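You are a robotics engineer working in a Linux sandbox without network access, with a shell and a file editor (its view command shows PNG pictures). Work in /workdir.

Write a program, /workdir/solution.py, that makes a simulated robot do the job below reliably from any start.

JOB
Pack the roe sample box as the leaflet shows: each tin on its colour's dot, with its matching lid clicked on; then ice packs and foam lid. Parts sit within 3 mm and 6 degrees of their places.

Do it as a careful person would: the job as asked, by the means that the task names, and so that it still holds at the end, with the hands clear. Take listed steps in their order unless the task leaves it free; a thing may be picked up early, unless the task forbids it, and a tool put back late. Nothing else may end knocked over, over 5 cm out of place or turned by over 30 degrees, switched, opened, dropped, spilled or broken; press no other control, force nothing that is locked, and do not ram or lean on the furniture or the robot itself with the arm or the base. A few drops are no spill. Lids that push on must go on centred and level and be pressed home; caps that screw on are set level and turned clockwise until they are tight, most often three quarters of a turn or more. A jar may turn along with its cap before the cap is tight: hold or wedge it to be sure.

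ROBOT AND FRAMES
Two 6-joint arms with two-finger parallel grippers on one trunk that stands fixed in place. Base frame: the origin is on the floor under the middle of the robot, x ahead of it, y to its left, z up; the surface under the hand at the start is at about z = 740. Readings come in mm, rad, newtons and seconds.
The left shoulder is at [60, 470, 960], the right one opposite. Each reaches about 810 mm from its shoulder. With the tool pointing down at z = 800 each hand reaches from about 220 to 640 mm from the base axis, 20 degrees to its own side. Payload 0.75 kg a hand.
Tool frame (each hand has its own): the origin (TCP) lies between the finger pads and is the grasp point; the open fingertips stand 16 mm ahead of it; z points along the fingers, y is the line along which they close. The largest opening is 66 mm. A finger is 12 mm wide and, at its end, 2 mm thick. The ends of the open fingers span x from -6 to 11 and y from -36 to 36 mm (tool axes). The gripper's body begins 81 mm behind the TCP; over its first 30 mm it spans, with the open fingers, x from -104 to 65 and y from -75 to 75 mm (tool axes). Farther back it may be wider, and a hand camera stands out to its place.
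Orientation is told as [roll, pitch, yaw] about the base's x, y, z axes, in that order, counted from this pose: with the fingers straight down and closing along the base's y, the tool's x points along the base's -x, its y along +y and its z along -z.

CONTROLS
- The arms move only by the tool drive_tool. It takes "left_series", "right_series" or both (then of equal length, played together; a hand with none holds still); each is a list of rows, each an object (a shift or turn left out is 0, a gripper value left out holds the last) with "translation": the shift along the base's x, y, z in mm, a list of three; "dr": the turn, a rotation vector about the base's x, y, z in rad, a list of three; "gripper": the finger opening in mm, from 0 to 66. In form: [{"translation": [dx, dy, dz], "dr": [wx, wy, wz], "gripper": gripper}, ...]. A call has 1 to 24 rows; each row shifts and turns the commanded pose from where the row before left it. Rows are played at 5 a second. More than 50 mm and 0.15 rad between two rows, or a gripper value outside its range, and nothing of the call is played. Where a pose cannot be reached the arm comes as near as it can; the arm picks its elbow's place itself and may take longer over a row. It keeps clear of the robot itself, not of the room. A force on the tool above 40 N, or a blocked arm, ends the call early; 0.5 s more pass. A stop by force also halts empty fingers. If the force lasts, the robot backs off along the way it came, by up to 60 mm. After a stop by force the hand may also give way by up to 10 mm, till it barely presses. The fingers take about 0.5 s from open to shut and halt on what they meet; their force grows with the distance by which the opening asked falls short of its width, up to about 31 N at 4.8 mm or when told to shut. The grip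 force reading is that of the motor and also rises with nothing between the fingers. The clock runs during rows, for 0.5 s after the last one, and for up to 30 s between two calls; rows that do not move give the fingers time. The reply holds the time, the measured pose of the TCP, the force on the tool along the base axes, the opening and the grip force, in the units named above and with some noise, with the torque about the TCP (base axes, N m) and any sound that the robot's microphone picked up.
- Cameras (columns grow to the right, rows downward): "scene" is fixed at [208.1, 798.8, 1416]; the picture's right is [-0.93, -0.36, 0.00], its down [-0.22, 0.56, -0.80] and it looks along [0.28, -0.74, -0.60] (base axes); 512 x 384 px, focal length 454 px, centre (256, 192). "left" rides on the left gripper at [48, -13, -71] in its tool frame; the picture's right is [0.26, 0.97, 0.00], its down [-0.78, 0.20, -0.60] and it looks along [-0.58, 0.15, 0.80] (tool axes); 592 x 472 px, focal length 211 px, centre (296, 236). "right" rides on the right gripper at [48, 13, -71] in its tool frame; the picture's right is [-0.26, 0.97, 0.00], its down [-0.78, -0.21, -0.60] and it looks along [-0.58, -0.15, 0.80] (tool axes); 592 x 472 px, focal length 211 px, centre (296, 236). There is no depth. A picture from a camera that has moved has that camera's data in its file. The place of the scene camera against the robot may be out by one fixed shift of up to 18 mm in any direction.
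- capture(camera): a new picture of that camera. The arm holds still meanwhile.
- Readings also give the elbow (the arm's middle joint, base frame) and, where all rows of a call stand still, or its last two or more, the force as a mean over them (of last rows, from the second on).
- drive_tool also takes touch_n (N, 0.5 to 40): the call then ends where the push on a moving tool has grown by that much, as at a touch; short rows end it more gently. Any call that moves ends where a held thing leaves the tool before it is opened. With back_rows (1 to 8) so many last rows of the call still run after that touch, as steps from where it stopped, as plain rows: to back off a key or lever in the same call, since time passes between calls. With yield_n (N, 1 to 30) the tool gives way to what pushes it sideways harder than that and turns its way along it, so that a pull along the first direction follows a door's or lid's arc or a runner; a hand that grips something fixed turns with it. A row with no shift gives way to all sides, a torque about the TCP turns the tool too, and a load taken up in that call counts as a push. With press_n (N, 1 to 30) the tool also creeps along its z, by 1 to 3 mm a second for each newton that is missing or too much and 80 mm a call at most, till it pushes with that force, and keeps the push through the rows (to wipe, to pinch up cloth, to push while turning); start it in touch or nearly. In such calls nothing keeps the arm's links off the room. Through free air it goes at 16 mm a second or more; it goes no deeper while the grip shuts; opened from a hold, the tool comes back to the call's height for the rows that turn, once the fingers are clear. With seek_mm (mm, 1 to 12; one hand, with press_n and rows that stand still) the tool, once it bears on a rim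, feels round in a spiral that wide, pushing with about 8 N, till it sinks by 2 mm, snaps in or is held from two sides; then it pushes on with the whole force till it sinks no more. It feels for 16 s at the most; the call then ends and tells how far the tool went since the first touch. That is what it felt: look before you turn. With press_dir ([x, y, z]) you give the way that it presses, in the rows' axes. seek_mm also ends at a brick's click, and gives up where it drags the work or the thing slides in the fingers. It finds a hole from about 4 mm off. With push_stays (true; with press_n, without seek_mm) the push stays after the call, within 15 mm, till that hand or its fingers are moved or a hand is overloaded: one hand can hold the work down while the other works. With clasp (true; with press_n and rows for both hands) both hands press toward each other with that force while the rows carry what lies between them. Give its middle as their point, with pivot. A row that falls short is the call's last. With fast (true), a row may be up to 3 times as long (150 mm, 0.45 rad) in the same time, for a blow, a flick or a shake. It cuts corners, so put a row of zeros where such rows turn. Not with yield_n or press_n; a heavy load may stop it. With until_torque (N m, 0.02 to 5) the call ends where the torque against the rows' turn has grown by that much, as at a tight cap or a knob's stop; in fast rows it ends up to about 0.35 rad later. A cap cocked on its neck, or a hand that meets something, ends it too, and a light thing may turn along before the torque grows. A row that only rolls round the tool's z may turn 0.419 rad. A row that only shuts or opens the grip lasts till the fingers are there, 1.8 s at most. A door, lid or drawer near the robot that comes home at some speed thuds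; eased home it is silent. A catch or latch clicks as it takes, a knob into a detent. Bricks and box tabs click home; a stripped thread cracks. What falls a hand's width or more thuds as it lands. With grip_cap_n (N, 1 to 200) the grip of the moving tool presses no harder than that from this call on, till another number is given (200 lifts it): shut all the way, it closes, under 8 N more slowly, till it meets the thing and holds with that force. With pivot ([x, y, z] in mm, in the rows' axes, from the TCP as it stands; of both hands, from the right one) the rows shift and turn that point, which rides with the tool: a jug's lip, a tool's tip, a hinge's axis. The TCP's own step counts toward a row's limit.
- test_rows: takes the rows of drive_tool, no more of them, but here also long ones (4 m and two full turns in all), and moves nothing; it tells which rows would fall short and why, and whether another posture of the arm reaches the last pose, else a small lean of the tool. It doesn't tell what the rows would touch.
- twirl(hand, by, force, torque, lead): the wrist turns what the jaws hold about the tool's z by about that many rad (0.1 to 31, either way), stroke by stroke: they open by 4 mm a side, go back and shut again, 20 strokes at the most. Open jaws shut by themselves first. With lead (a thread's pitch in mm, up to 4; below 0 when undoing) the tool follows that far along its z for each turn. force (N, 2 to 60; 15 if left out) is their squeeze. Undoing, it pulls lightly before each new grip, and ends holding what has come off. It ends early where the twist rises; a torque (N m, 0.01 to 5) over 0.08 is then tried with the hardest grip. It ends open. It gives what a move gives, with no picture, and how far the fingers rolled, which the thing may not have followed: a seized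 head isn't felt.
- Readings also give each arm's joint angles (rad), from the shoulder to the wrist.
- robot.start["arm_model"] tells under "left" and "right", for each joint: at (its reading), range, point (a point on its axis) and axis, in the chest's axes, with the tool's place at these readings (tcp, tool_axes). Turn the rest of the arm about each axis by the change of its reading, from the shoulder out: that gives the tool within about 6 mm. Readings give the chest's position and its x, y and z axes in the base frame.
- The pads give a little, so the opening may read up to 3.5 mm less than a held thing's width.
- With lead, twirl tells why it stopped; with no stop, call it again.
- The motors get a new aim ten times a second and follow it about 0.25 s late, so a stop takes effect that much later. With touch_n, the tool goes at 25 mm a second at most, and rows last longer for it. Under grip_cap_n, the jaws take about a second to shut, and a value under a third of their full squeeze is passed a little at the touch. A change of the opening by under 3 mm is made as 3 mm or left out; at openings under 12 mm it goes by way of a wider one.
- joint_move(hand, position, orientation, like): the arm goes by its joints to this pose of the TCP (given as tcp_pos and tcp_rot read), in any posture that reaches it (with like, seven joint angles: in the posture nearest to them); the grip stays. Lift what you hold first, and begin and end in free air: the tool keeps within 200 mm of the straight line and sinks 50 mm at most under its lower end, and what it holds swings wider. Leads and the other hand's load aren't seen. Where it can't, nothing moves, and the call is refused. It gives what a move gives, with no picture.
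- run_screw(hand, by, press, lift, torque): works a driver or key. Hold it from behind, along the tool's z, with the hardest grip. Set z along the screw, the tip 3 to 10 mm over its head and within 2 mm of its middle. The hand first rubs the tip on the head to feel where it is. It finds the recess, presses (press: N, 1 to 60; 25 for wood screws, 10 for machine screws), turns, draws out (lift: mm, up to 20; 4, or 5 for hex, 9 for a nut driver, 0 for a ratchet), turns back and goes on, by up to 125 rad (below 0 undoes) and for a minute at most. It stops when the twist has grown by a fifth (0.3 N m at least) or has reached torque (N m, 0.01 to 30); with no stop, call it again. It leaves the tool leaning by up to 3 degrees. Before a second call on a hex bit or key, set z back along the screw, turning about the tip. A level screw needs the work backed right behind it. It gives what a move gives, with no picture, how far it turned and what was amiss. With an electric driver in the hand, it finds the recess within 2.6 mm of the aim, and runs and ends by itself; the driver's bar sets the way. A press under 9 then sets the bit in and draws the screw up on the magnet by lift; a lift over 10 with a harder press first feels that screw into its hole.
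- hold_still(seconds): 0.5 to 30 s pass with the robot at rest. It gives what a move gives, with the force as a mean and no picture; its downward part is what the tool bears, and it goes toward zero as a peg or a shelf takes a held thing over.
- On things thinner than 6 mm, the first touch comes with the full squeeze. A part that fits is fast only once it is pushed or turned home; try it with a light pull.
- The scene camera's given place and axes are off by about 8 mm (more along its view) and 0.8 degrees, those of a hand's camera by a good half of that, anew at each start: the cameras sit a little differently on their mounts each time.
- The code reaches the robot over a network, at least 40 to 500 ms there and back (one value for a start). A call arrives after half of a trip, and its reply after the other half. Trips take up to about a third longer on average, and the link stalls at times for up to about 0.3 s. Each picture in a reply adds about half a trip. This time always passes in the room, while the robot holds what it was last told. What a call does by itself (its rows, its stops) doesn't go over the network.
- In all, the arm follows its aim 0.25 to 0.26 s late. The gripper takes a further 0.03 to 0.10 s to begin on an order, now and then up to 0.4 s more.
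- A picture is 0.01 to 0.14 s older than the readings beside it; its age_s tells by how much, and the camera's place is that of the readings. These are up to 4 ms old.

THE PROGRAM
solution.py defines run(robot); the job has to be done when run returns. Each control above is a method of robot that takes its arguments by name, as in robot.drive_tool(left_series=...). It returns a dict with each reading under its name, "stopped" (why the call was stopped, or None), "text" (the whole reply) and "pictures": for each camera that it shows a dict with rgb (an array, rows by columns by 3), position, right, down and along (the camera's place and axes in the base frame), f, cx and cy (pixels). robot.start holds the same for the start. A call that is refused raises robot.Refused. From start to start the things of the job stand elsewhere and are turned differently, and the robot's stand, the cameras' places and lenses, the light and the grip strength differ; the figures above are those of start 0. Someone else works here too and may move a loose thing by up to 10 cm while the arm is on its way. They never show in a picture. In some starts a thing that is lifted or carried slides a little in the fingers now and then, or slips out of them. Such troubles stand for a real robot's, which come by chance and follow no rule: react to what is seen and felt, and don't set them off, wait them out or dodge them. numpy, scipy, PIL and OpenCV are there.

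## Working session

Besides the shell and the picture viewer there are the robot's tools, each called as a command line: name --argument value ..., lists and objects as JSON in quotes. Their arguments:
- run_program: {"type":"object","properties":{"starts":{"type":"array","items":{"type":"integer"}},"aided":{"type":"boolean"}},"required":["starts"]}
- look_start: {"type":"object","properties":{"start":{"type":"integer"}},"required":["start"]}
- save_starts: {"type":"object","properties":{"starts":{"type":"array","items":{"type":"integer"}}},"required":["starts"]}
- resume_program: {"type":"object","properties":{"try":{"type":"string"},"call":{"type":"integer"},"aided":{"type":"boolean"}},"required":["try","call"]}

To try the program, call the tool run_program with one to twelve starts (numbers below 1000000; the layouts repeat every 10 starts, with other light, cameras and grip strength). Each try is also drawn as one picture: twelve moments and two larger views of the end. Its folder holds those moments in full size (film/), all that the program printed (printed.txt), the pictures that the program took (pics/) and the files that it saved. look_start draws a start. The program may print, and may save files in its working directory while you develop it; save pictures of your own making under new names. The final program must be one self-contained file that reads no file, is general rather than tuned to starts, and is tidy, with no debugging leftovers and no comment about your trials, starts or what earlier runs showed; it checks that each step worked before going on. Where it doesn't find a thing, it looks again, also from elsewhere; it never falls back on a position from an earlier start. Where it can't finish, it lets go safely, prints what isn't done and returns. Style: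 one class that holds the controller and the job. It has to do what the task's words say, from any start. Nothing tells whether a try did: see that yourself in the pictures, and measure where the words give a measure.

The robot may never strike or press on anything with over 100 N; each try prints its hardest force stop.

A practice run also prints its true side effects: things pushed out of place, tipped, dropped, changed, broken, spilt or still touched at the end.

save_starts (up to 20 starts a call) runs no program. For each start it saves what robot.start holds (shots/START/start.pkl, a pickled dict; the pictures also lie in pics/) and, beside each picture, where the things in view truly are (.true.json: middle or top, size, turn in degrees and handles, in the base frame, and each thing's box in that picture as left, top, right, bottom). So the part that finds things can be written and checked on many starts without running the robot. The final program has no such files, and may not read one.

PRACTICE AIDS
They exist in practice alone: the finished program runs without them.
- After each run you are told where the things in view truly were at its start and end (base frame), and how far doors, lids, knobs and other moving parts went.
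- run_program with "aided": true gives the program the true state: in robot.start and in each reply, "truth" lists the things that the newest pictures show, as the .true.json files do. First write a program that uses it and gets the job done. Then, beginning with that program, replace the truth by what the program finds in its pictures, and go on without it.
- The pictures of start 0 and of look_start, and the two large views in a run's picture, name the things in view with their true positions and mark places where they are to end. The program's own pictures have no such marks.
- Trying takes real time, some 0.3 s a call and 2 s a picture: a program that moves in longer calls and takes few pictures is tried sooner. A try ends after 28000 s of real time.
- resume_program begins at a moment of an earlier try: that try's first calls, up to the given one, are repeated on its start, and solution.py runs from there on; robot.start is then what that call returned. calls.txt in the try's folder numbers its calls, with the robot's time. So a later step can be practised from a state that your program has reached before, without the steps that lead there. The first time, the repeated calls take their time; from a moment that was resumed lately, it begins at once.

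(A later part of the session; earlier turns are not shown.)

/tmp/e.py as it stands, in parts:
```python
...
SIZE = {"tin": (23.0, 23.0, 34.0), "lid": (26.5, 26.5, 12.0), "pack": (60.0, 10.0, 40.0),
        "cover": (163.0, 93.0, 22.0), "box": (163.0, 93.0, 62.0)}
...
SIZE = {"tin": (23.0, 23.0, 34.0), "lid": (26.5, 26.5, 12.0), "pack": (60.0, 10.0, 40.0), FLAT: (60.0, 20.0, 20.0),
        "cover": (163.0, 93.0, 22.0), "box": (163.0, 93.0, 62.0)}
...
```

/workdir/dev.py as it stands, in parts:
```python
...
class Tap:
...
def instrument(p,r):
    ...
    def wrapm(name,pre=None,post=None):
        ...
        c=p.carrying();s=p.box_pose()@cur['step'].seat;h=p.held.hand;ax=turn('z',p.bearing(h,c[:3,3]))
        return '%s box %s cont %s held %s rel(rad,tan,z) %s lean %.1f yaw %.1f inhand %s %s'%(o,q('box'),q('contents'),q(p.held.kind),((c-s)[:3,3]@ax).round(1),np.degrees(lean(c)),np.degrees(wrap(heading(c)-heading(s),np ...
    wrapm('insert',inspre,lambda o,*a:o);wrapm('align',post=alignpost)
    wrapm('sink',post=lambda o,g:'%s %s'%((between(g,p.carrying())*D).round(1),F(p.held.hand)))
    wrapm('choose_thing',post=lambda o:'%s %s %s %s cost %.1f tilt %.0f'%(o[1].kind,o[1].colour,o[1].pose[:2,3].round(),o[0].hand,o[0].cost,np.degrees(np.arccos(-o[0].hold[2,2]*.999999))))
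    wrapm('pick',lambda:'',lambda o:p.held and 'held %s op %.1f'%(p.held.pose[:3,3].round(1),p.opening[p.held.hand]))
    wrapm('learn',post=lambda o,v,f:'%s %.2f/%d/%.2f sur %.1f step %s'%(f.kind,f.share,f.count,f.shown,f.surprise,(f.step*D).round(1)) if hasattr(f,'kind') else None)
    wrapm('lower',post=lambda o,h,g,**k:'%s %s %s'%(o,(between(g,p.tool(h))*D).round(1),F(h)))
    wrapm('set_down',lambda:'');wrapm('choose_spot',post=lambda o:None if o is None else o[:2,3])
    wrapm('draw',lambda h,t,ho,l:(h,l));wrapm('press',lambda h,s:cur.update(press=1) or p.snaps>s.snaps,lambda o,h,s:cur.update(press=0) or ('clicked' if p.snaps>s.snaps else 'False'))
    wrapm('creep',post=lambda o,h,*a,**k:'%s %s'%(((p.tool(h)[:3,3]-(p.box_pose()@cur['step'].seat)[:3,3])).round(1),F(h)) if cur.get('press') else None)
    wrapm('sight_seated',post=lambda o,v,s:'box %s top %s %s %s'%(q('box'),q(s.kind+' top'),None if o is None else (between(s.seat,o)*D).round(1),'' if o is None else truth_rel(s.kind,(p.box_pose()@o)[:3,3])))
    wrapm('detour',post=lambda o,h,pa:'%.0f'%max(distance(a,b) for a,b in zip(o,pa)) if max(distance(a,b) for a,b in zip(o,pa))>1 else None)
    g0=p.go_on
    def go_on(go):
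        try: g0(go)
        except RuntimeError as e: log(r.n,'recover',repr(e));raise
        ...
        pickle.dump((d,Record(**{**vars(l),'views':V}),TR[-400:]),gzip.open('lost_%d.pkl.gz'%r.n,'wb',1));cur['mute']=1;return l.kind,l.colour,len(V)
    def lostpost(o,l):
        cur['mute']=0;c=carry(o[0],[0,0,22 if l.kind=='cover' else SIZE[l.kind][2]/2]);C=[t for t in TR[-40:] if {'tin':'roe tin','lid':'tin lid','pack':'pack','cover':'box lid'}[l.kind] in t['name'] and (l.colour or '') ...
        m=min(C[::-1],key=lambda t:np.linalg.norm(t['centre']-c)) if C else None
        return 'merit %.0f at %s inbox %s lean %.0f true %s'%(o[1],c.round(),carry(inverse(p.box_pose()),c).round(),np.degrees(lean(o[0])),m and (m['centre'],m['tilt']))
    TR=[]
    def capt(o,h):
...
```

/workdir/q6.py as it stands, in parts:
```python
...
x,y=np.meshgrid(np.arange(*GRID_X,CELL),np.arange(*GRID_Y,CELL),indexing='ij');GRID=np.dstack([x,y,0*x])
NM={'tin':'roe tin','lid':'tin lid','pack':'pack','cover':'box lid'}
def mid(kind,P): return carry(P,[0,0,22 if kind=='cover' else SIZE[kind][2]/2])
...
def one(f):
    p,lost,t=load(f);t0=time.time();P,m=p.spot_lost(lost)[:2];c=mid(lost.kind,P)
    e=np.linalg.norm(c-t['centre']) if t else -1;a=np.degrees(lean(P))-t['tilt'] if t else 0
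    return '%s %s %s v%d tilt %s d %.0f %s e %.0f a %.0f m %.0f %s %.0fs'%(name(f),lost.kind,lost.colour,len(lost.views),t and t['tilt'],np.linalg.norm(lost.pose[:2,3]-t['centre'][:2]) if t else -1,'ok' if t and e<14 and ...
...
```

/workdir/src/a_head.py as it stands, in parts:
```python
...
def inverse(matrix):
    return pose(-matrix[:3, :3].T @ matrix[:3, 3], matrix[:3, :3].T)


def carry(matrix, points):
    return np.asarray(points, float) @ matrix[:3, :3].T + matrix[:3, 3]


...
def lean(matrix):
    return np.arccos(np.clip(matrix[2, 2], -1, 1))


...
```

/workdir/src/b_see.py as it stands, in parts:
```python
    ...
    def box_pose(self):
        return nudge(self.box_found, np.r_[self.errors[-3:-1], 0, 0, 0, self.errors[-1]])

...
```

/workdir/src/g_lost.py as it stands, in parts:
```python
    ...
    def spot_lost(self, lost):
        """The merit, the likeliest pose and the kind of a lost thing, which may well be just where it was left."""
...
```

```bash
cd /workdir; cat src/a_head.py src/a_init.py src/g_lost.py src/h_work.py
```

```text
"""Pack the roe sample box: tins, their lids, the ice packs, the foam lid.

Lengths are in mm, angles in rad. A pose is a 4 x 4 matrix. A thing's own frame
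stands in the middle of its underside, with x along its length.
"""
from collections import Counter
from contextlib import suppress
from itertools import product
from types import SimpleNamespace as Record

import cv2
import numpy as np
from scipy.spatial.transform import Rotation

HANDS = ("left", "right")
UPPER_ARM, FOREARM, HAND_LENGTH = np.array([60.0, 0.0, 300.0]), 300.0, 199.7
TOOL_DOWN = np.diag([-1.0, 1.0, -1.0, 1.0])
FLANGE = np.array([[0.0, 0.0, 1.0], [0.0, 1.0, 0.0], [-1.0, 0.0, 0.0]])
TIP = 16.0                      # the fingertips stand this far ahead of the TCP
WIDE = 66.0                     # largest opening
SLACK = np.array([2.0, 11.0, 6.5, 1.5, 3.0, 2.0]) * 1e-3    # by which friction keeps each joint behind its aim
STIFFNESS = np.array([43.0, 265.0, 227.0, 11.0, 37.0, 10.0])  # of the joints, N m per rad
JOINT_LOW, JOINT_HIGH = np.array([[-2.0, -1.0, 0.5, -1.9, 0.22, -2.7], [2.0, 1.18, 2.85, 1.9, 2.05, 2.7]])

# The table's level defines the height in the world frame; the arms are calibrated to it.
TABLE = 740.0
FLAT = "pack lying flat"        # a fallen ice pack is sought and taken as a kind of its own
# Half length, half width and height.
SIZE = {"tin": (23.0, 23.0, 34.0), "lid": (26.5, 26.5, 12.0), "pack": (60.0, 10.0, 40.0), FLAT: (60.0, 20.0, 20.0),
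        "cover": (163.0, 93.0, 22.0), "box": (163.0, 93.0, 62.0)}
ROUND, PACKS, COLOURS = ("tin", "lid"), ("pack", FLAT), ("orange", "black", "yellow")
NAMES = {"tin": "tin", "lid": "tin lid", "pack": "ice pack", "cover": "foam lid"}
MARK = {"tin": 21.5, "lid": 21.15}  # radius of the sharpest ring on top: a tin's mouth, a lid's print
UNDERSIDE = {"tin": 21.5, "lid": 23.3}  # the same below: a tin's base, a lid's mouth
LABEL = (3.0, 21.8)             # heights of the edges of a tin's label
BOX_WALL, BOX_FLOOR, BOX_DECK, BOX_ROUNDING = 16.0, 14.0, 26.0, 6.0
BLOCK_ROUNDING = 1.1            # of the edges of ice packs and foam lid
POCKETS = [(x, y) for x in (-70.0, 0.0, 70.0) for y in (-35.0, 35.0)]
POCKET_RADIUS, DOT_RADIUS = 23.7, 15.7
SLOTS, SLOT_SIZE = (-122.0, 122.0), (10.8, 60.8)
HANDLE = (50.0, 13.0, 44.0)     # of the foam lid ("cover")
PLUG = 7.0                      # of the foam lid, below its plate
# Height of the fingertips on a thing, its width there, and the opening to take it with.
GRASP = {"tin": (22.0, 46.0, WIDE), "lid": (5.0, 53.0, WIDE), "pack": (31.0, 20.0, 44.0), FLAT: (7.0, 40.0, 62.0),
         "cover": (30.0, 25.0, 56.0)}
FULL_GRIP, FOAM_GRIP = 200, 9   # limits of the grip in N
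# Where a fingertip bears on a thing to draw it along its -x, so that it neither swerves nor tips.
DRAW = {"tin": (20.0, 0.0, 34.0), "lid": (0.0, 0.0, 12.0), "pack": (-48.0, 0.0, 40.0), "cover": (-120.0, 0.0, 22.0)}
# Height of a thing's seat in the box, how deep it sinks into it, and by how much the fingers open there.
SEAT = {"tin": (14.0, 12.0, 10.0), "lid": (38.0, 10.7, 7.0), "pack": (14.0, 12.0, 5.0), "cover": (62.0 - PLUG, PLUG, 30.0)}
# How far a dropped thing tends to stray and to spin, and how much it may lean.
STRAY = {"tin": (120, 0, np.pi), "lid": (120, 0, np.pi), "pack": (90, 0.5, 1.0), FLAT: (90, 0.5, 1.0), "cover": (70, 0.25, 0.45)}
SEARCHES = ((260, 150), (330, 90), (210, 60))  # for a dropped thing: the camera's height, and the least merit of a find
OVERTURNED = ((90, 5), (110, 5), (135, 0), (160, 0), (180, 0))  # holds on a fallen tin or lid: lean in degrees, slide
RETRY_SHIFTS = [(0, 0), (-1.5, 0), (1.5, 0)]   # of the aim at a seat; along the camera's view, where sight is least sure
CLEAR = TABLE + 92.0            # what is moved about stays above this level
RELAY_COST = 12.0               # of setting a thing down for a new grip, against the costs of poses
PATIENCE = 24                   # goes at taking, placing or checking, for one step
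LEAFLET_SLOPE, LEAFLET_HEIGHT = 2.5, 260.0

# Grid of the views from above.
CELL, GRID_X, GRID_Y = 2.5, (170.0, 900.0), (-900.0, 700.0)


def turn(axis, angle):
    return Rotation.from_rotvec(np.eye(3)["xyz".index(axis)] * angle).as_matrix()


def pose(position=(0, 0, 0), rotation=np.eye(3)):
    matrix = np.eye(4)
    matrix[:3, :3], matrix[:3, 3] = rotation, position
    return matrix


def inverse(matrix):
    return pose(-matrix[:3, :3].T @ matrix[:3, 3], matrix[:3, :3].T)


def carry(matrix, points):
    return np.asarray(points, float) @ matrix[:3, :3].T + matrix[:3, 3]


def nudge(matrix, step):
    """The pose shifted by step[:3] and turned about its own origin by step[3:] (world axes)."""
    return pose(matrix[:3, 3] + step[:3], Rotation.from_rotvec(step[3:]).as_matrix() @ matrix[:3, :3])


def between(start, end):
    """The step that nudges start to end."""
    return np.r_[end[:3, 3] - start[:3, 3], Rotation.from_matrix(end[:3, :3] @ start[:3, :3].T).as_rotvec()]


def play_about(place, pivot, sizes):
    """The covariance of a nudge to a pose that may shift along its own axes, and turn about them at a pivot."""
    effect = np.kron(np.eye(2), place[:3, :3])
    effect[:3, 3:] = np.cross(place[:3, :3].T, place[:3, 3] - pivot).T
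    return effect * np.square(sizes) @ effect.T


def heading(matrix):
    return np.arctan2(matrix[1, 0], matrix[0, 0])


def lean(matrix):
    return np.arccos(np.clip(matrix[2, 2], -1, 1))


def distance(one, other):
    return np.linalg.norm(one[:2, 3] - other[:2, 3])


def upright(matrix, height):
    return pose([*matrix[:2, 3], height], turn("z", heading(matrix)))


def raised(matrix, height):
    return pose([0, 0, height]) @ matrix


def pointing(tip, bearing, tilt, side=0.0):
    """The tool with its fingertips at a point, leaning from straight down toward a bearing."""
    axes = turn("z", bearing) @ turn("x", side) @ turn("y", -tilt) @ TOOL_DOWN[:3, :3]
    return pose(np.asarray(tip, float) - TIP * axes[:, 2], axes)


def wrap(angle, period=2 * np.pi):
    return (angle + period / 2) % period - period / 2


def ring(x, y, z, radius, count=48, thin=False):
    """Points on a level circle, each with its tangent and whether it is a thin line or an edge (seven columns)."""
    a = np.arange(count) * 2 * np.pi / count
    return np.c_[x + radius * np.cos(a), y + radius * np.sin(a), z + 0 * a, -np.sin(a), np.cos(a), 0 * a, thin + 0 * a]


def line(start, end, count, inset=0.0, way=1):
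    """Points on a straight edge, in the same form."""
    start, end = np.array(start, float), np.array(end, float)
    length = np.linalg.norm(end - start)
    along = np.linspace(inset, length - inset, count)[:, None] / length
    return np.c_[start + along * (end - start), np.tile([*(way * (end - start) / length), 0], (count, 1))]


def corners(a, b, z):
    return np.array([[a, b, z], [-a, b, z], [-a, -b, z], [a, -b, z]], float)



FLIP = pose([0, 0, SIZE["tin"][2]], turn("x", np.pi))   # turns a tin over where it is
PLINTH = (pose([-20, 0, TABLE]), 200, 700, 145, 0)      # the robot's own platform, as an obstacle

class Packer:
    """The controller and the job."""

    def __init__(self, robot):
        self.robot, start = robot, robot.start
        self.shoulder = {hand: np.add(start["chest position"], start["arm_model"][hand]["point"][1]) for hand in HANDS}
        self.read, self.opening, self.snaps = {}, {}, 0
        self.keep_readings(start)
        self.given_mount = {hand: inverse(self.read[hand]) @ self.camera_pose(start["pictures"][hand]) for hand in HANDS}
        self.mount = dict(self.given_mount)
        self.balance = {hand: np.ones(3, np.float32) for hand in HANDS}
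        self.slack = {hand: np.zeros(6) for hand in HANDS}
        x, y = np.meshgrid(np.arange(*GRID_X, CELL), np.arange(*GRID_Y, CELL), indexing="ij")
        self.grid = np.dstack([x, y, 0 * x])
        self.bare, self.pale, self.leaflet = np.zeros(x.shape, bool), np.zeros(x.shape, bool), 0 * x
        self.things, self.steps, self.held, self.lost = [], [], None, None
        self.parked = set()
        self.start_calibration()


    # ------------------------------------------------------------------ what was dropped

    def likeness(self, view, lost):
        """For each pixel, how much it speaks for a lost thing being there (-1 to 1).

        A tin's metal may look like anything, so what counts most is what shows on the box or where the table was bare.
        """
        table, blues, pale = view.masks
        red, green, blue = cv2.split(cv2.GaussianBlur(view.rgb, (0, 0), 0.7) + 4)
        warm, dark = blue < 0.7 * red, (green < 0.4 * np.percentile(green, 97)) & (red > 0.8 * green)
        metal = warm | (green > 245) | ~table & ~blues & (view.boxed == 0)
        like = {"tin": metal | dark & (lost.colour == "black"), "lid": dark if lost.colour == "black" else warm,
                "pack": blues, FLAT: blues, "cover": pale}[lost.kind]
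        known = self.cover_up(view, self.known() + [("box", self.box_pose())] * (lost.kind == "cover"), 1)
        pixels = np.dstack(np.indices(known.shape)[::-1]).reshape(-1, 2)
        rays = np.c_[(pixels - view.centre) / view.f, np.ones(len(pixels))] @ view.camera[:3, :3].T
        ground = view.camera[:3, 3] + rays * (TABLE - view.camera[2, 3]) / np.minimum(rays[:, 2:], -0.01)
        familiar = (self.bare & self.table)[self.cells(ground)].reshape(known.shape) | (view.boxed > 0)
        signs = np.where(like, np.where(familiar, 1 - 0.6 * known, 0.1), -1) * (1 - view.hidden)
        return cv2.GaussianBlur(signs.astype(np.float32), (0, 0), 1.5)

    def possible(self, kind, middles, axes):
        """In which of some poses a thing can lie: over the table, not too high, and not where one of its kind is known."""
        half = np.array(SIZE[kind]) * [1, 1, 0.5]
        sideways = np.hypot(*(axes[:, 2, :2] * half[:2]).T) if kind in ROUND else abs(axes[:, 2, :2]) @ half[:2]
        low = middles[:, 2] - sideways - abs(axes[:, 2, 2]) * half[2] - TABLE
        gaps = self.clearance(middles, self.solids([thing for thing in self.known() if kind.startswith(thing[0])]))
        table = cv2.dilate(self.table.astype(np.uint8), np.ones((25, 25))) > 0
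        return (low > -10) & (low < 72) & (gaps > 1) & table[self.cells(middles)]

    def guess_lost(self, lost, count=32000, kept=75):
        """Poses that fit a lost thing's colour in all pictures: many are tried at random, and the best improved."""
        half, chance = np.array(SIZE[lost.kind]) * [1, 1, 0.5], np.random.default_rng(len(lost.views))
        hull = np.vstack([self.rim(lost.kind) + [0, 0, side * half[2]] for side in (-1, 1)])[::1 if lost.kind in ROUND else 3]
        points = np.vstack([hull * (1 - 2 / half), hull * 0.4, hull * (1 + 6 / half)])
        weights = np.repeat([1.0, 0.5, -0.8], len(hull)) / len(hull)
        signs = [self.likeness(view, lost) for view in lost.views]

        def score(middles, axes):
            cloud = points @ np.swapaxes(axes, 1, 2) + middles[:, None]
            total = sum(self.sample(sign, self.project(view, cloud)) @ weights for view, sign in zip(lost.views, signs))
            return np.where(self.possible(lost.kind, middles, axes), total, -np.inf)

        def leaders(middles, scores, number):
            chosen = []
            for k in np.argsort(-scores)[:20 * number]:
                if len(chosen) < number and (np.linalg.norm(middles[chosen] - middles[k], axis=1) < 35).sum() < number / 3:
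                    chosen.append(k)
            return chosen

        stray, spin, most = STRAY[lost.kind]
        middles = lost.pose[:3, 3] + chance.normal(size=(count, 3)) * stray * chance.choice([0.25, 0.5, 1.0], (count, 1))
        middles[:, 2] = TABLE + half[2] + chance.uniform(0, 64, count)
        toward, leans = chance.uniform(0, 2 * np.pi, count), most * np.clip(chance.uniform(-0.6, 1.2, count), 0, 1)
        headings = heading(lost.pose) + spin * chance.normal(size=count)
        axes = Rotation.from_euler("ZYZ", np.c_[toward, leans, headings - toward]).as_matrix()
        best = leaders(middles, score(middles, axes), 3 * kept)
        middles, axes = middles[best], axes[best]
        for size in (12, 8, 6, 4, 3, 2):
            steps = chance.normal(size=(len(best) * 40, 6)) * size * np.r_[1, 1, 1.5, [0.3 / half[0]] * 3]
            steps[::40] = 0
            tried = (np.repeat(middles, 40, 0) + steps[:, :3], Rotation.from_rotvec(steps[:, 3:]).as_matrix() @ np.repeat(axes, 40, 0))
            scores = score(*tried).reshape(-1, 40)
            middles, axes = (part[40 * np.arange(len(best)) + scores.argmax(1)] for part in tried)
        return [pose(middles[k], axes[k]) @ pose([0, 0, -half[2]]) for k in leaders(middles, scores.max(1), kept)]

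    def lay(self, kind, place):
        """How a thing that has nothing to lean on rests on the table: on the side that is most nearly down. Else None."""
        half, up = np.array(SIZE[kind]) * [1, 1, 0.5], place[2, :3]
        hull = carry(place, np.vstack([self.rim(kind) + [0, 0, level] for level in (0, 2 * half[2])]))
        if self.clearance(hull, self.obstacles()).min() < 6:
            return None
        rest = max(up * (np.array([[1, 1, 0], [0, 0, 1]]) if kind in ROUND else np.eye(3)), key=np.linalg.norm)
        rest /= np.linalg.norm(rest)
        axes = place[:3, :3] @ Rotation.from_quat([*np.cross(rest, up), 1 + rest @ up]).as_matrix()
        return pose([*hull.mean(0)[:2], TABLE + np.linalg.norm(rest * half)], axes) @ pose([0, 0, -half[2]])

    def sight_free(self, view, kind, guess, search):
        """Fit a thing that may lie in any way, within about so many mm of a guess."""
        sizes, lying = search * np.r_[1, 1, 1, [1 / SIZE[kind][0]] * 3], self.lay(kind, guess)
        if lying is not None:
            guess, sizes[2:5] = lying, (2.5, 0.012, 0.012)
        prior = np.diag(sizes ** 2)
        span = np.clip(search / self.range_to(view, guess) * view.f / 100, 3, 16)
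        fit = max((self.fit(view, kind, guess, prior, reaches, hidden=view.hidden)
                   for reaches in ((round(span), round(span * 0.6) + 1, 2, 1.5), (2, 1.5))), key=lambda one: one.count)
        fit.sound = fit.share > 0.45 and fit.shown > 0.3
        return fit

    def upside_down(self, views, place):
        """Whether a tin lies the other way up than in a pose, as told by the grain of its roe; None if no end shows."""
        x, y = np.meshgrid(*[np.arange(-12.0, 12.1)] * 2)
        best, wrong = 1.3e-3, None
        for view in views:
            for top, way in ((True, place), (False, place @ FLIP)):
                pixels = self.project(view, carry(way, np.dstack([x, y, 0 * x + SIZE["tin"][2]])))
                eye = carry(inverse(way), view.camera[:3, 3]) - [0, 0, SIZE["tin"][2]]
                if eye[2] / (eye @ eye) > best and not self.sample(view.hidden, pixels, 1).any():
                    patch = np.log(self.sample(view.rgb.sum(2), pixels) + 30)
                    fine = cv2.GaussianBlur(patch, (0, 0), 0.7) - cv2.GaussianBlur(patch, (0, 0), 1.5)
                    best, wrong = eye[2] / (eye @ eye), (np.median(abs(fine[3:-3, 3:-3])) > 0.011) != top
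        return wrong

    def settle(self, lost, place):
        """Fit a guess to the nearest pictures that show it. Gives by how many more edges fit than don't, and the pose."""
        middle = pose([0, 0, SIZE[lost.kind][2] / 2])
        views = [view for view in lost.views if lost.kind == "cover"
                 or not self.sample(view.hidden, self.project(view, (place @ middle)[None, :3, 3]), 1).any()]
        views, merits = sorted(views, key=lambda view: self.range_to(view, place))[:4], [0]
        for view, search in [(view, 8) for view in views[:3]] + [(view, 2.5) for view in views[::-1]]:
            fit = self.sight_free(view, lost.kind, place, search)
            place = fit.pose if fit.sound else place
            merits.append(fit.count * (2 - 1 / max(fit.share, 0.3)))
        possible = self.possible(lost.kind, (place @ middle)[None, :3, 3], place[None, :3, :3])[0]
        return sum(merits[-len(views):]) if possible else 0, place

    def spot_lost(self, lost):
        """The merit, the likeliest pose and the kind of a lost thing, which may well be just where it was left."""
        finds = [(*self.settle(lost, lost.pose), lost.kind)]
        for kind in () if finds[0][0] > SEARCHES[0][1] else PACKS if lost.kind in PACKS else (lost.kind,):
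            sought = Record(**{**vars(lost), "kind": kind})
            finds += [(*self.settle(sought, guess), kind) for guess in self.guess_lost(sought)]
        merit, place, kind = max(finds, key=lambda one: one[0])
        if kind == "tin":
            merit, place = max((self.settle(lost, way) for way in (place, place @ FLIP)), key=lambda one: one[0])
            place = place @ FLIP if self.upside_down(lost.views, place) else place
        return merit, place, kind

    def unflatten(self, view, place):
        """An ice pack's own frame in that of the pack lying flat. The longer line of its print is the upper one."""
        _, width, height = SIZE[FLAT]
        x, y = np.meshgrid(np.arange(-30.0, 30.1), np.arange(-16.0, 16.1))
        red, _, blue = cv2.split(self.sample(view.rgb, self.project(view, carry(place, np.dstack([x, y, 0 * x + height])))))
        ink = np.maximum(red / (blue + 4) - 0.6, 1e-4)
        outer, inner = (np.average(y[part], weights=ink[part]) for part in (abs(x) > 14, abs(x) < 10))
        top = 1 if outer > inner else -1
        return pose([0, -top * width, height / 2], turn("x", -top * np.pi / 2))

    def sight_fallen(self, view, lost, search):
        """See a fallen thing again on the way down to it. The picture is kept, should the way prove to be wrong."""
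        self.prepare(view)
        lost.views = [view]
        fit = self.sight_free(view, lost.kind, lost.pose, search * 0.7)
        if not fit.sound or lost.kind == "tin" and self.upside_down([view], fit.pose):
            raise RuntimeError("it was not where it had been seen")
        return fit.pose

    def lose(self, thing, place):
        """Take note that a thing has left the hand near a pose, and lift the hand clear."""
        self.held = None
        self.lost = Record(kind=thing.kind, colour=thing.colour, origin=thing.origin, pose=place, views=[], misses=0, tries=0)
        tool = self.tool(thing.hand)
        self.glide(thing.hand, raised(tool, max(TABLE + 180 - tool[2, 3], 0)), rest=1)

    def retrieve(self):
        """Find the lost thing and take it again; one that stands on the table is only listed. If unsure, look again."""
        lost = self.lost
        height, least = SEARCHES[lost.misses]
        lost.views += self.look_round(lost.pose[:3, 3], height + 70 * (lost.kind == "cover"))
        merit, place, kind = self.spot_lost(lost)
        if merit > SEARCHES[-1][1]:
            lost.pose, lost.kind = place, kind
        if merit < least:
            lost.misses += 1
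            self.lost = lost if lost.misses < len(SEARCHES) else None
            raise RuntimeError("it was not found where it fell")
        if kind != FLAT and carry(place, self.rim(kind))[:, 2].max() < TABLE + 7:
            self.stand(lost, place)
            for view in lost.views:
                self.take_stock(view)
        else:
            self.take_fallen(lost)
        self.lost = None

    def take_fallen(self, lost):
        """Take a thing as it lies; where room is short, with the fingers less wide."""
        seating, (_, width, opening) = self.seating(lost.colour), GRASP[lost.kind]
        if lost.kind == FLAT:
            seating = dict.fromkeys(HANDS, 0 * self.holds(FLAT)[2])
        grasps = (self.choose_grasp(lost.kind, lost.pose, self.obstacles(), seating, wide) for wide in (opening, width + 8))
        grasp = next((grasp for grasp in grasps if grasp.cost < np.inf), None)
        if grasp is None:
            raise LookupError("it fell where it can't be taken")
        self.approach(grasp, lost, self.sight_fallen)
        view, lost.misses = lost.views.pop(), 0
        self.take(grasp.hand, lost, grasp.hold, grasp.opening)
        if lost.kind == FLAT:
            self.held.kind, self.held.pose = "pack", self.held.pose @ self.unflatten(view, lost.pose)

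    def turn_over(self):
        """Lean an overturned thing as near to upright as the hand can, close above a free spot, and let it topple."""
        held, hold = self.held, pointing([0, 0, 45], 0, 1.25)
        points, room = self.free_spots(held.kind)
        if not len(points):
            raise LookupError("there is no room to turn it over")
        places = np.vstack([self.alike(held.kind, pose(point)) for point in points[np.argsort(-room)[:300]]])
        costs = self.rate(held.hand, places, hold[None], WIDE, self.obstacles())[:, 0] + np.repeat(200 / np.sort(room)[::-1][:300], 24)
        if np.isinf(costs.min()):
            raise LookupError("there is no room to turn it over")
        self.travel(held.hand, places[costs.argmin()] @ hold)
        self.lose(held, self.let_go(WIDE))

    # ------------------------------------------------------------------ the job

    def go_on(self, go):
        """Do what comes next. A RuntimeError tells of a mishap after which it is worth going on."""
        if not self.steps:
            self.survey((0.0, 1.0, -1.0)[go % 3])
        elif self.slipped():
            self.lose(self.held, self.carrying())
        elif self.lost:
            self.retrieve()
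        elif self.held:
            self.put_in()
        elif unchecked := [step for step in self.due() if step.found is not None]:
            self.secure(unchecked[0])
        else:
            self.pick()

    def pack(self):
        """Go through the steps. A LookupError tells that the job can't be finished."""
        goes, mishap = Counter(), "no way to its seat was found"
        while not self.steps or self.due():
            stage = sum(not step.done for step in self.steps)
            if goes[stage] >= (PATIENCE if self.steps else 3):
                raise LookupError(mishap)
            try:
                self.go_on(goes[stage])
            except RuntimeError as trouble:
                mishap = trouble
            goes[stage] += 1

    def wind_up(self):
        """Set down whatever is still held, and take the hands clear."""
        for _ in range(4):
            with suppress(RuntimeError, LookupError, self.robot.Refused):
                if self.slipped():
                    self.held = None
                if self.held:
                    self.set_down()
                for hand in sorted(set(HANDS) - self.parked):
                    self.park(hand)

    def work(self):
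        """The whole job; where it can't be finished, leave things safe and tell what is left."""
        try:
            self.pack()
        except (LookupError, self.robot.Refused) as trouble:
            left = [f"{step.colour or ''} {NAMES[step.kind]}".strip() for step in self.steps if not step.done]
            print(f"Not packed: {', '.join(left) or 'everything'} ({trouble})")
        self.wind_up()


def run(robot):
    Packer(robot).work()
```

View /workdir/v/a.png

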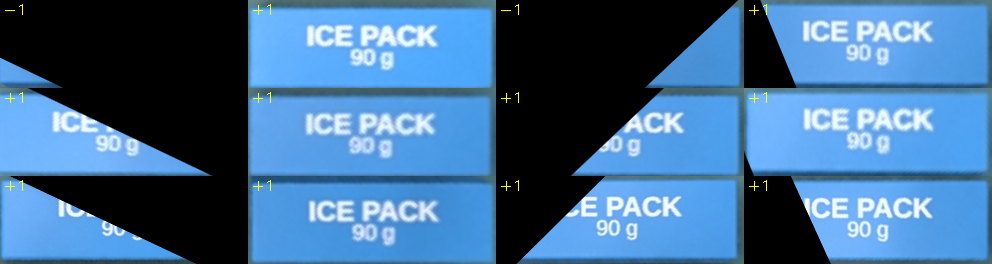

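```bash
cd /workdir; python3 - <<'E'
s=open('dev.py').read()
old=s[s.index("    def lostpost(o,l):"):s.index("    TR=[]")]
new='''    def lostpost(o,l):
        cur['mute']=0;me,P,k=o;c=carry(P,[0,0,22 if k=='cover' else SIZE[k][2]/2]);C=[t for t in TR[-40:] if {'tin':'roe tin','lid':'tin lid','pack':'pack',FLAT:'pack','cover':'box lid'}[k] in t['name'] and (l.colour or '') in t['name']]
        m=min(C[::-1],key=lambda t:np.linalg.norm(t['centre']-c)) if C else None
        return '%s merit %.0f at %s inbox %s lean %.0f true %s'%(k,me,c.round(),carry(inverse(p.box_pose()),c).round(),np.degrees(lean(P)),m and (m['centre'],m['tilt']))
'''
s=s.replace(old,new)
s=s.replace("wrapm('set_down',lambda:'')","wrapm('set_down',lambda:'');wrapm('stance',post=lambda o,*a:o[2,:3])") if False else s
open('dev.py','w').write(s)
s=open('q6.py').read()
s=s.replace("'pack':'pack',","'pack':'pack',FLAT:'pack',").replace("P,m=p.spot_lost(lost)[:2];","m,P,lost.kind=p.spot_lost(lost);")
open('q6.py','w').write(s)
E
cat src/f_job.py
```

```text
    # ------------------------------------------------------------------ taking and placing

    def look_round(self, point, height=250):
        """Pictures of what is round a point, from four sides."""
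        hand = min(HANDS, key=lambda one: abs(np.linalg.norm(point[:2] - self.shoulder[one][:2]) - 450))
        axes, views = turn("z", self.bearing(hand, point)), []
        for out, aside, twist in ((0, -60, -1.1), (-70, 0, 0), (50, 0, 0), (0, 60, 1.1)):
            tool = self.viewpoint(hand, np.r_[point[:2], TABLE] + axes @ [out, aside, 0], height, twist)
            if tool is not None:
                self.travel(hand, tool)
                if self.opening[hand] < WIDE - 1:
                    self.grip(hand, WIDE)
                views.append(self.look(hand))
                self.prepare(views[-1])
        return views

    def choose_thing(self):
        """Of the things that are due, the one that is easiest to pack, and how to take it. While there is none, look again."""
        due = self.due()
        for shift in (None, 1.0, -1.0):
            if shift:
                self.survey(shift)
            seating = {colour: self.seating(colour) for colour in {step.colour for step in due}}
            for choose in (self.choose_grasp, self.choose_draw):
                ways = [(choose(thing.kind, thing.pose, self.obstacles(thing), seating[thing.colour]), thing)
                        for thing in self.things if thing.kind == due[0].kind and thing.colour in seating]
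                if any(grasp.cost < np.inf for grasp, _ in ways):
                    return min(ways, key=lambda way: way[0].cost)
        raise LookupError("none was found within reach")

    def approach(self, grasp, thing, sight):
        """Bring the open fingers down to just above a thing, sighting it again on the way."""
        hand, thing.pose = grasp.hand, grasp.place
        self.travel(hand, raised(thing.pose @ grasp.hold, 75))
        self.grip(hand, WIDE)
        for search, height in ((12, 45), (5, 22), (4, None)):
            thing.pose = sight(self.look(hand), thing, search)
            if np.isinf(self.rate(hand, thing.pose[None], grasp.hold[None], grasp.opening, self.obstacles(thing))):
                raise RuntimeError("something is in the way")
            if height == 22 and grasp.opening < WIDE:
                self.grip(hand, grasp.opening)
            if height and self.glide(hand, raised(thing.pose @ grasp.hold, height), stride=8, rest=1):
                raise RuntimeError("the fingers met something")

    def sight_again(self, view, thing, search):
        """See a thing on the table again. If it has been moved, bring the list up to date."""
        place, kind, colour = thing.pose, thing.kind, thing.colour
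        self.take_stock(view)
        fit = self.sight_thing(view, kind, place, search)
        if fit.sound and fit.kind == kind and fit.colour in (colour, None):
            return upright(self.learn(view, fit), TABLE)
        self.forget(thing)
        if fit.sound:
            self.enter(view, fit)
        else:
            for other in self.look_round(place[:3, 3]):
                self.take_stock(other)
        raise RuntimeError("it was not where it had been seen")

    def pick(self):
        """Take the next thing from the table, or draw it to where it can be taken."""
        grasp, thing = self.choose_thing()
        if thing.kind == "cover":
            self.inspect(grasp.hand, grasp.hold)
        self.approach(grasp, thing, self.sight_again)
        if grasp.draw:
            self.draw(grasp.hand, thing, grasp.hold, grasp.draw)
        else:
            thing.origin, thing.tries = thing.pose, 0
            self.take(grasp.hand, thing, grasp.hold, grasp.opening)
            self.forget(thing)
            self.bare |= self.footprint(thing.kind, thing.pose, 4)

    def draw(self, hand, thing, hold, length):
        """Bear on a thing with the closed fingertips from just above it, and draw it along the table."""
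        tool = thing.pose @ hold
        if not self.lower(hand, raised(pose(carry(thing.pose, DRAW[thing.kind]) - self.fingertip(tool)) @ tool, 2)):
            raise RuntimeError("the fingers did not get onto it")
        bear, count = {"press_n": 4, "press_dir": [0, 0, -1]}, int(length / 8)
        self.play(hand, [{}] * 6, **bear)
        self.play(hand, [{"translation": (-thing.pose[:3, 0] * length / count).tolist()}] * count + [{}], **bear)
        self.glide(hand, raised(self.tool(hand), 60), stride=8, rest=1)
        thing.pose, thing.weight = thing.pose @ pose([-length, 0, 0]), 0.01
        for view in self.look_round(thing.pose[:3, 3]):
            self.take_stock(view)

    def take(self, hand, thing, hold, opening):
        """Go down round a thing from just above it, and shut the fingers on it."""
        if not self.lower(hand, thing.pose @ hold):
            raise RuntimeError("the fingers did not get round it")
        self.grip(hand, 0, grip_cap_n=FOAM_GRIP if thing.kind == "cover" else FULL_GRIP)
        if not -4 < self.opening[hand] - GRASP[thing.kind][1] < 1:
            self.grip(hand, opening)
            raise RuntimeError("the grip missed")
        sits = inverse(self.tool(hand)) @ thing.pose
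        pitch = np.arctan2(sits[0, 2], -sits[2, 2])
        self.held = Record(hand=hand, kind=thing.kind, colour=thing.colour, origin=thing.origin, tries=thing.tries,
                           pose=pose(sits[:3, 3] * [1, 0, 1], turn("y", -pitch) @ TOOL_DOWN[:3, :3]))

    def carrying(self):
        """The true pose of the held thing."""
        return self.tool(self.held.hand) @ self.held.pose

    def sink(self, goal):
        """Lower the held thing to a pose; gives how far above it something stopped it."""
        self.creep(self.held.hand, between(self.carrying(), goal)[:3])
        return self.carrying()[2, 3] - goal[2, 3]

    def let_go(self, opening):
        """Open the fingers and draw them off upward. Gives the pose in which the thing was left."""
        hand, place = self.held.hand, self.carrying()
        self.grip(hand, opening)
        self.held = None
        self.glide(hand, raised(self.tool(hand), 45), stride=8, rest=1)
        return place

    def set_down(self):
        """Stand the held thing on the table, where it can be taken in a better way."""
        if self.held.kind in ROUND and self.held.pose[2, 2] > -0.3:
            return self.turn_over()
        held, place = self.held, self.choose_spot()
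        self.travel(held.hand, raised(place @ inverse(held.pose), 70))
        view = self.look(held.hand)
        self.sight_held(view)
        self.take_stock(view)
        if self.clearance(carry(place, self.rim(held.kind)), self.obstacles()).min() < 5:
            raise RuntimeError("something is in the way")
        self.glide(held.hand, raised(place @ inverse(held.pose), 12), stride=8, rest=1)
        if not any(self.sink(raised(place, height)) > 3 for height in (4, -1, -5, -9, -13)):
            self.bare &= ~self.footprint(held.kind, place, 40)
            raise RuntimeError("the table was not felt")
        if lean(place) > 1:
            self.lose(held, self.let_go(WIDE))
        else:
            self.stand(held, self.let_go(GRASP[held.kind][2]))

    def align(self):
        """Measure the held thing against the box, in one picture."""
        view = self.look(self.held.hand)
        if not self.sight_held(view):
            raise RuntimeError("it does not show in the fingers")
        return self.sight_box(view)

    def insert(self, step, seat):
        """Lower the held thing into its seat, given in the box's frame. Gives whether it went in.

        The way down is a slope on which no joint turns back, so that friction doesn't spoil the last small steps.
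        """
        hand, place = self.held.hand, self.box_pose() @ seat
        axes = turn("z", self.bearing(hand, place[:3, 3]))
        wrist, forearm = self.links(hand, self.joints_for(hand, place @ inverse(self.held.pose)))[4]
        by_shoulder, by_elbow = (-arm[2] / np.hypot(*arm[:2]) for arm in (wrist - self.shoulder[hand], forearm[:, 0]))
        side = np.copysign(0.3, axes[:, 1] @ (self.box_pose() - place)[:3, 3])
        slope = axes @ [min(0.7 * by_shoulder + 0.3 * by_elbow, 0.3), side, 0]

        def level(height):
            return pose(slope * max(height - 1, 0) + [0, 0, step.gate + height]) @ self.box_pose() @ seat

        self.travel(hand, level(48) @ inverse(self.held.pose))
        self.align()
        self.glide(hand, level(29) @ inverse(self.held.pose), stride=6, rest=1)
        self.align()
        for _ in range(3):
            askew = between(self.carrying(), level(0))[3:]
            if np.hypot(*askew[:2]) < 0.025 and (step.kind in ROUND or abs(askew[2]) < 0.005):
                break
            self.glide(hand, level(29) @ inverse(self.held.pose), stride=6, rest=1)
            self.align()
        for height in (22, 16, 11):
            self.sink(level(height))
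        self.align()
        for height in (7, 4, 1):
            self.sink(level(height))
        self.align()
        self.loosen_box()
        if not any(self.sink(level(-7)) < 3.5 for _ in range(2)):
            self.play(hand, [{}] * 3, press_n=6, seek_mm=4, press_dir=[0, 0, -1])
        if self.carrying()[2, 3] > level(-3.5)[2, 3]:
            return False
        down = any(self.sink(raised(upright(self.carrying(), level(0)[2, 3]), -step.gate - 0.5)) < 3.5 for _ in range(3))
        return down if step.kind in ROUND else self.jiggle(step, seat)

    def jiggle(self, step, seat):
        """A long thing that catches on one side tilts in the fingers. Lead it round its seat, bearing down, till it drops in."""
        hand = self.held.hand
        for radius in (3.5, 5.5, None):
            self.align()
            if self.sits_well(step, inverse(self.box_pose()) @ self.carrying()):
                return True
            if radius:
                tool, middle = self.tool(hand), between(self.carrying(), self.box_pose() @ seat)[:3] * [1, 1, 0]
                circle = [middle + radius * turn("z", angle)[:, 0] for angle in np.arange(9) * np.pi / 4]
                self.follow(hand, [pose(shift) @ tool for shift in circle + [middle]], rest=2, press_n=3, press_dir=[0, 0, -1])
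                self.loosen_box()
        return False

    def sits_well(self, step, place):
        """Whether a pose, given in the box's frame, is in a step's seat all round."""
        proud = carry(place, self.rim(step.kind))[:, 2].max() - step.seat[2, 3]
        return distance(place, step.seat) < 4.5 and proud < step.gate / 2

    def press(self, hand, step):
        """Press a lid home with the closed fingertips, straight down on its middle; gently if it has clicked already."""
        self.grip(hand, 0)
        tool, top = self.tool(hand), carry(self.box_pose() @ step.seat, [0, 0, SIZE["lid"][2] + 1])
        goal = pose(top - self.fingertip(tool)) @ tool
        self.glide(hand, raised(goal, 12), stride=8, rest=1)
        self.glide(hand, raised(goal, -2), stride=5, rest=1)
        way, pushed, snaps = self.push_direction(hand), 0.0, self.snaps
        for force in (12, 18, 23) if snaps > step.snaps else (12, 18, 23, 27, 30, 33, 36):
            more = np.clip(min(force - self.push(hand), 37 - np.linalg.norm(self.reply[hand + "_wrist_force"])), 0, 8)
            stop = self.creep(hand, way * more)
            pushed = 0.0 if stop else pushed + more
            if stop or self.snaps > snaps:
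                break
        self.creep(hand, -way * pushed)
        self.loosen_box()
        self.glide(hand, raised(goal, 35), stride=8, rest=1)
        step.presses += 1

    def check_seat(self, hand, step):
        """See how a thing that was let go has come to rest in the box. Gives whether it sits well."""
        seen = False
        for rise in (45, 70, 95):
            if np.linalg.norm(between(self.tool(hand), raised(step.release, rise))[:3]) > 15:
                self.glide(hand, raised(step.release, rise), rest=1)
            view = self.look(hand)
            self.sight_box(view)
            found = self.sight_seated(view, step)
            if found is not None:
                step.found, seen = found, True
                if self.sits_well(step, found):
                    return True
        if not seen:
            step.found = None
            self.lose(step.thing, self.box_pose() @ step.seat)
            raise RuntimeError("it does not show in its seat")
        return False

    def put_in(self):
        """Seat the held thing and let go of it, or set it down for a new grip."""
        held, ways = self.held, []
        for step in self.due():
            if step.colour == held.colour:
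                places, costs = self.rate_seat(held.hand, step, inverse(held.pose)[None])
                ways.append((costs.min(), step, places[costs.argmin()]))
        cost, step, place = min(ways, key=lambda way: way[0])
        if cost > RELAY_COST + 3 or held.tries == len(RETRY_SHIFTS):
            return self.set_down()
        seat, step.snaps = inverse(self.box_pose()) @ place @ pose([*RETRY_SHIFTS[held.tries], 0]), self.snaps
        held.tries += 1
        if not self.insert(step, seat):
            raise RuntimeError("it did not go in")
        step.thing, step.release, step.found = held, self.tool(held.hand), step.seat
        self.let_go(step.opening)

    def secure(self, step):
        """Check a thing that was let go in the box and press a lid home. What doesn't sit well is taken again.

        A lid is home when it has clicked, or when it has borne the full force many times and sits well.
        """
        thing = step.thing
        if self.check_seat(thing.hand, step):
            if step.kind == "lid":
                self.press(thing.hand, step)
            if step.kind != "lid" or self.snaps > step.snaps or step.presses > 4:
                step.found, step.done = step.seat, True
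                return
            if step.presses != 3:
                raise RuntimeError("it did not click")
        self.take_back(step)
        raise RuntimeError("it did not sit well")

    def take_back(self, step):
        """Take a thing out of its seat again, by the hold that it was let go from."""
        thing, hold = step.thing, inverse(step.thing.pose)
        hold = raised(hold, GRASP[step.kind][0] - carry(hold, [0, 0, TIP])[2])
        ways = self.alike(step.kind, self.box_pose() @ step.found)
        place = min(ways, key=lambda way: np.linalg.norm(between(way @ hold, step.release)[3:]))
        self.grip(thing.hand, step.opening)
        self.glide(thing.hand, raised(place @ hold, 22), stride=8, rest=1)
        self.take(thing.hand, Record(**{**vars(thing), "pose": place}), hold, step.opening)
        step.found = None

    def inspect(self, hand, hold):
        """A last look into the box, from where the hand will bring the foam lid, which hides the box from it."""
        places, costs = self.rate_seat(hand, self.steps[-1], hold[None])
        if np.isfinite(costs.min()):
            for height in (70, 30):
                self.travel(hand, raised(places[costs.argmin()] @ hold, height))
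                self.sight_box(self.look(hand))
```

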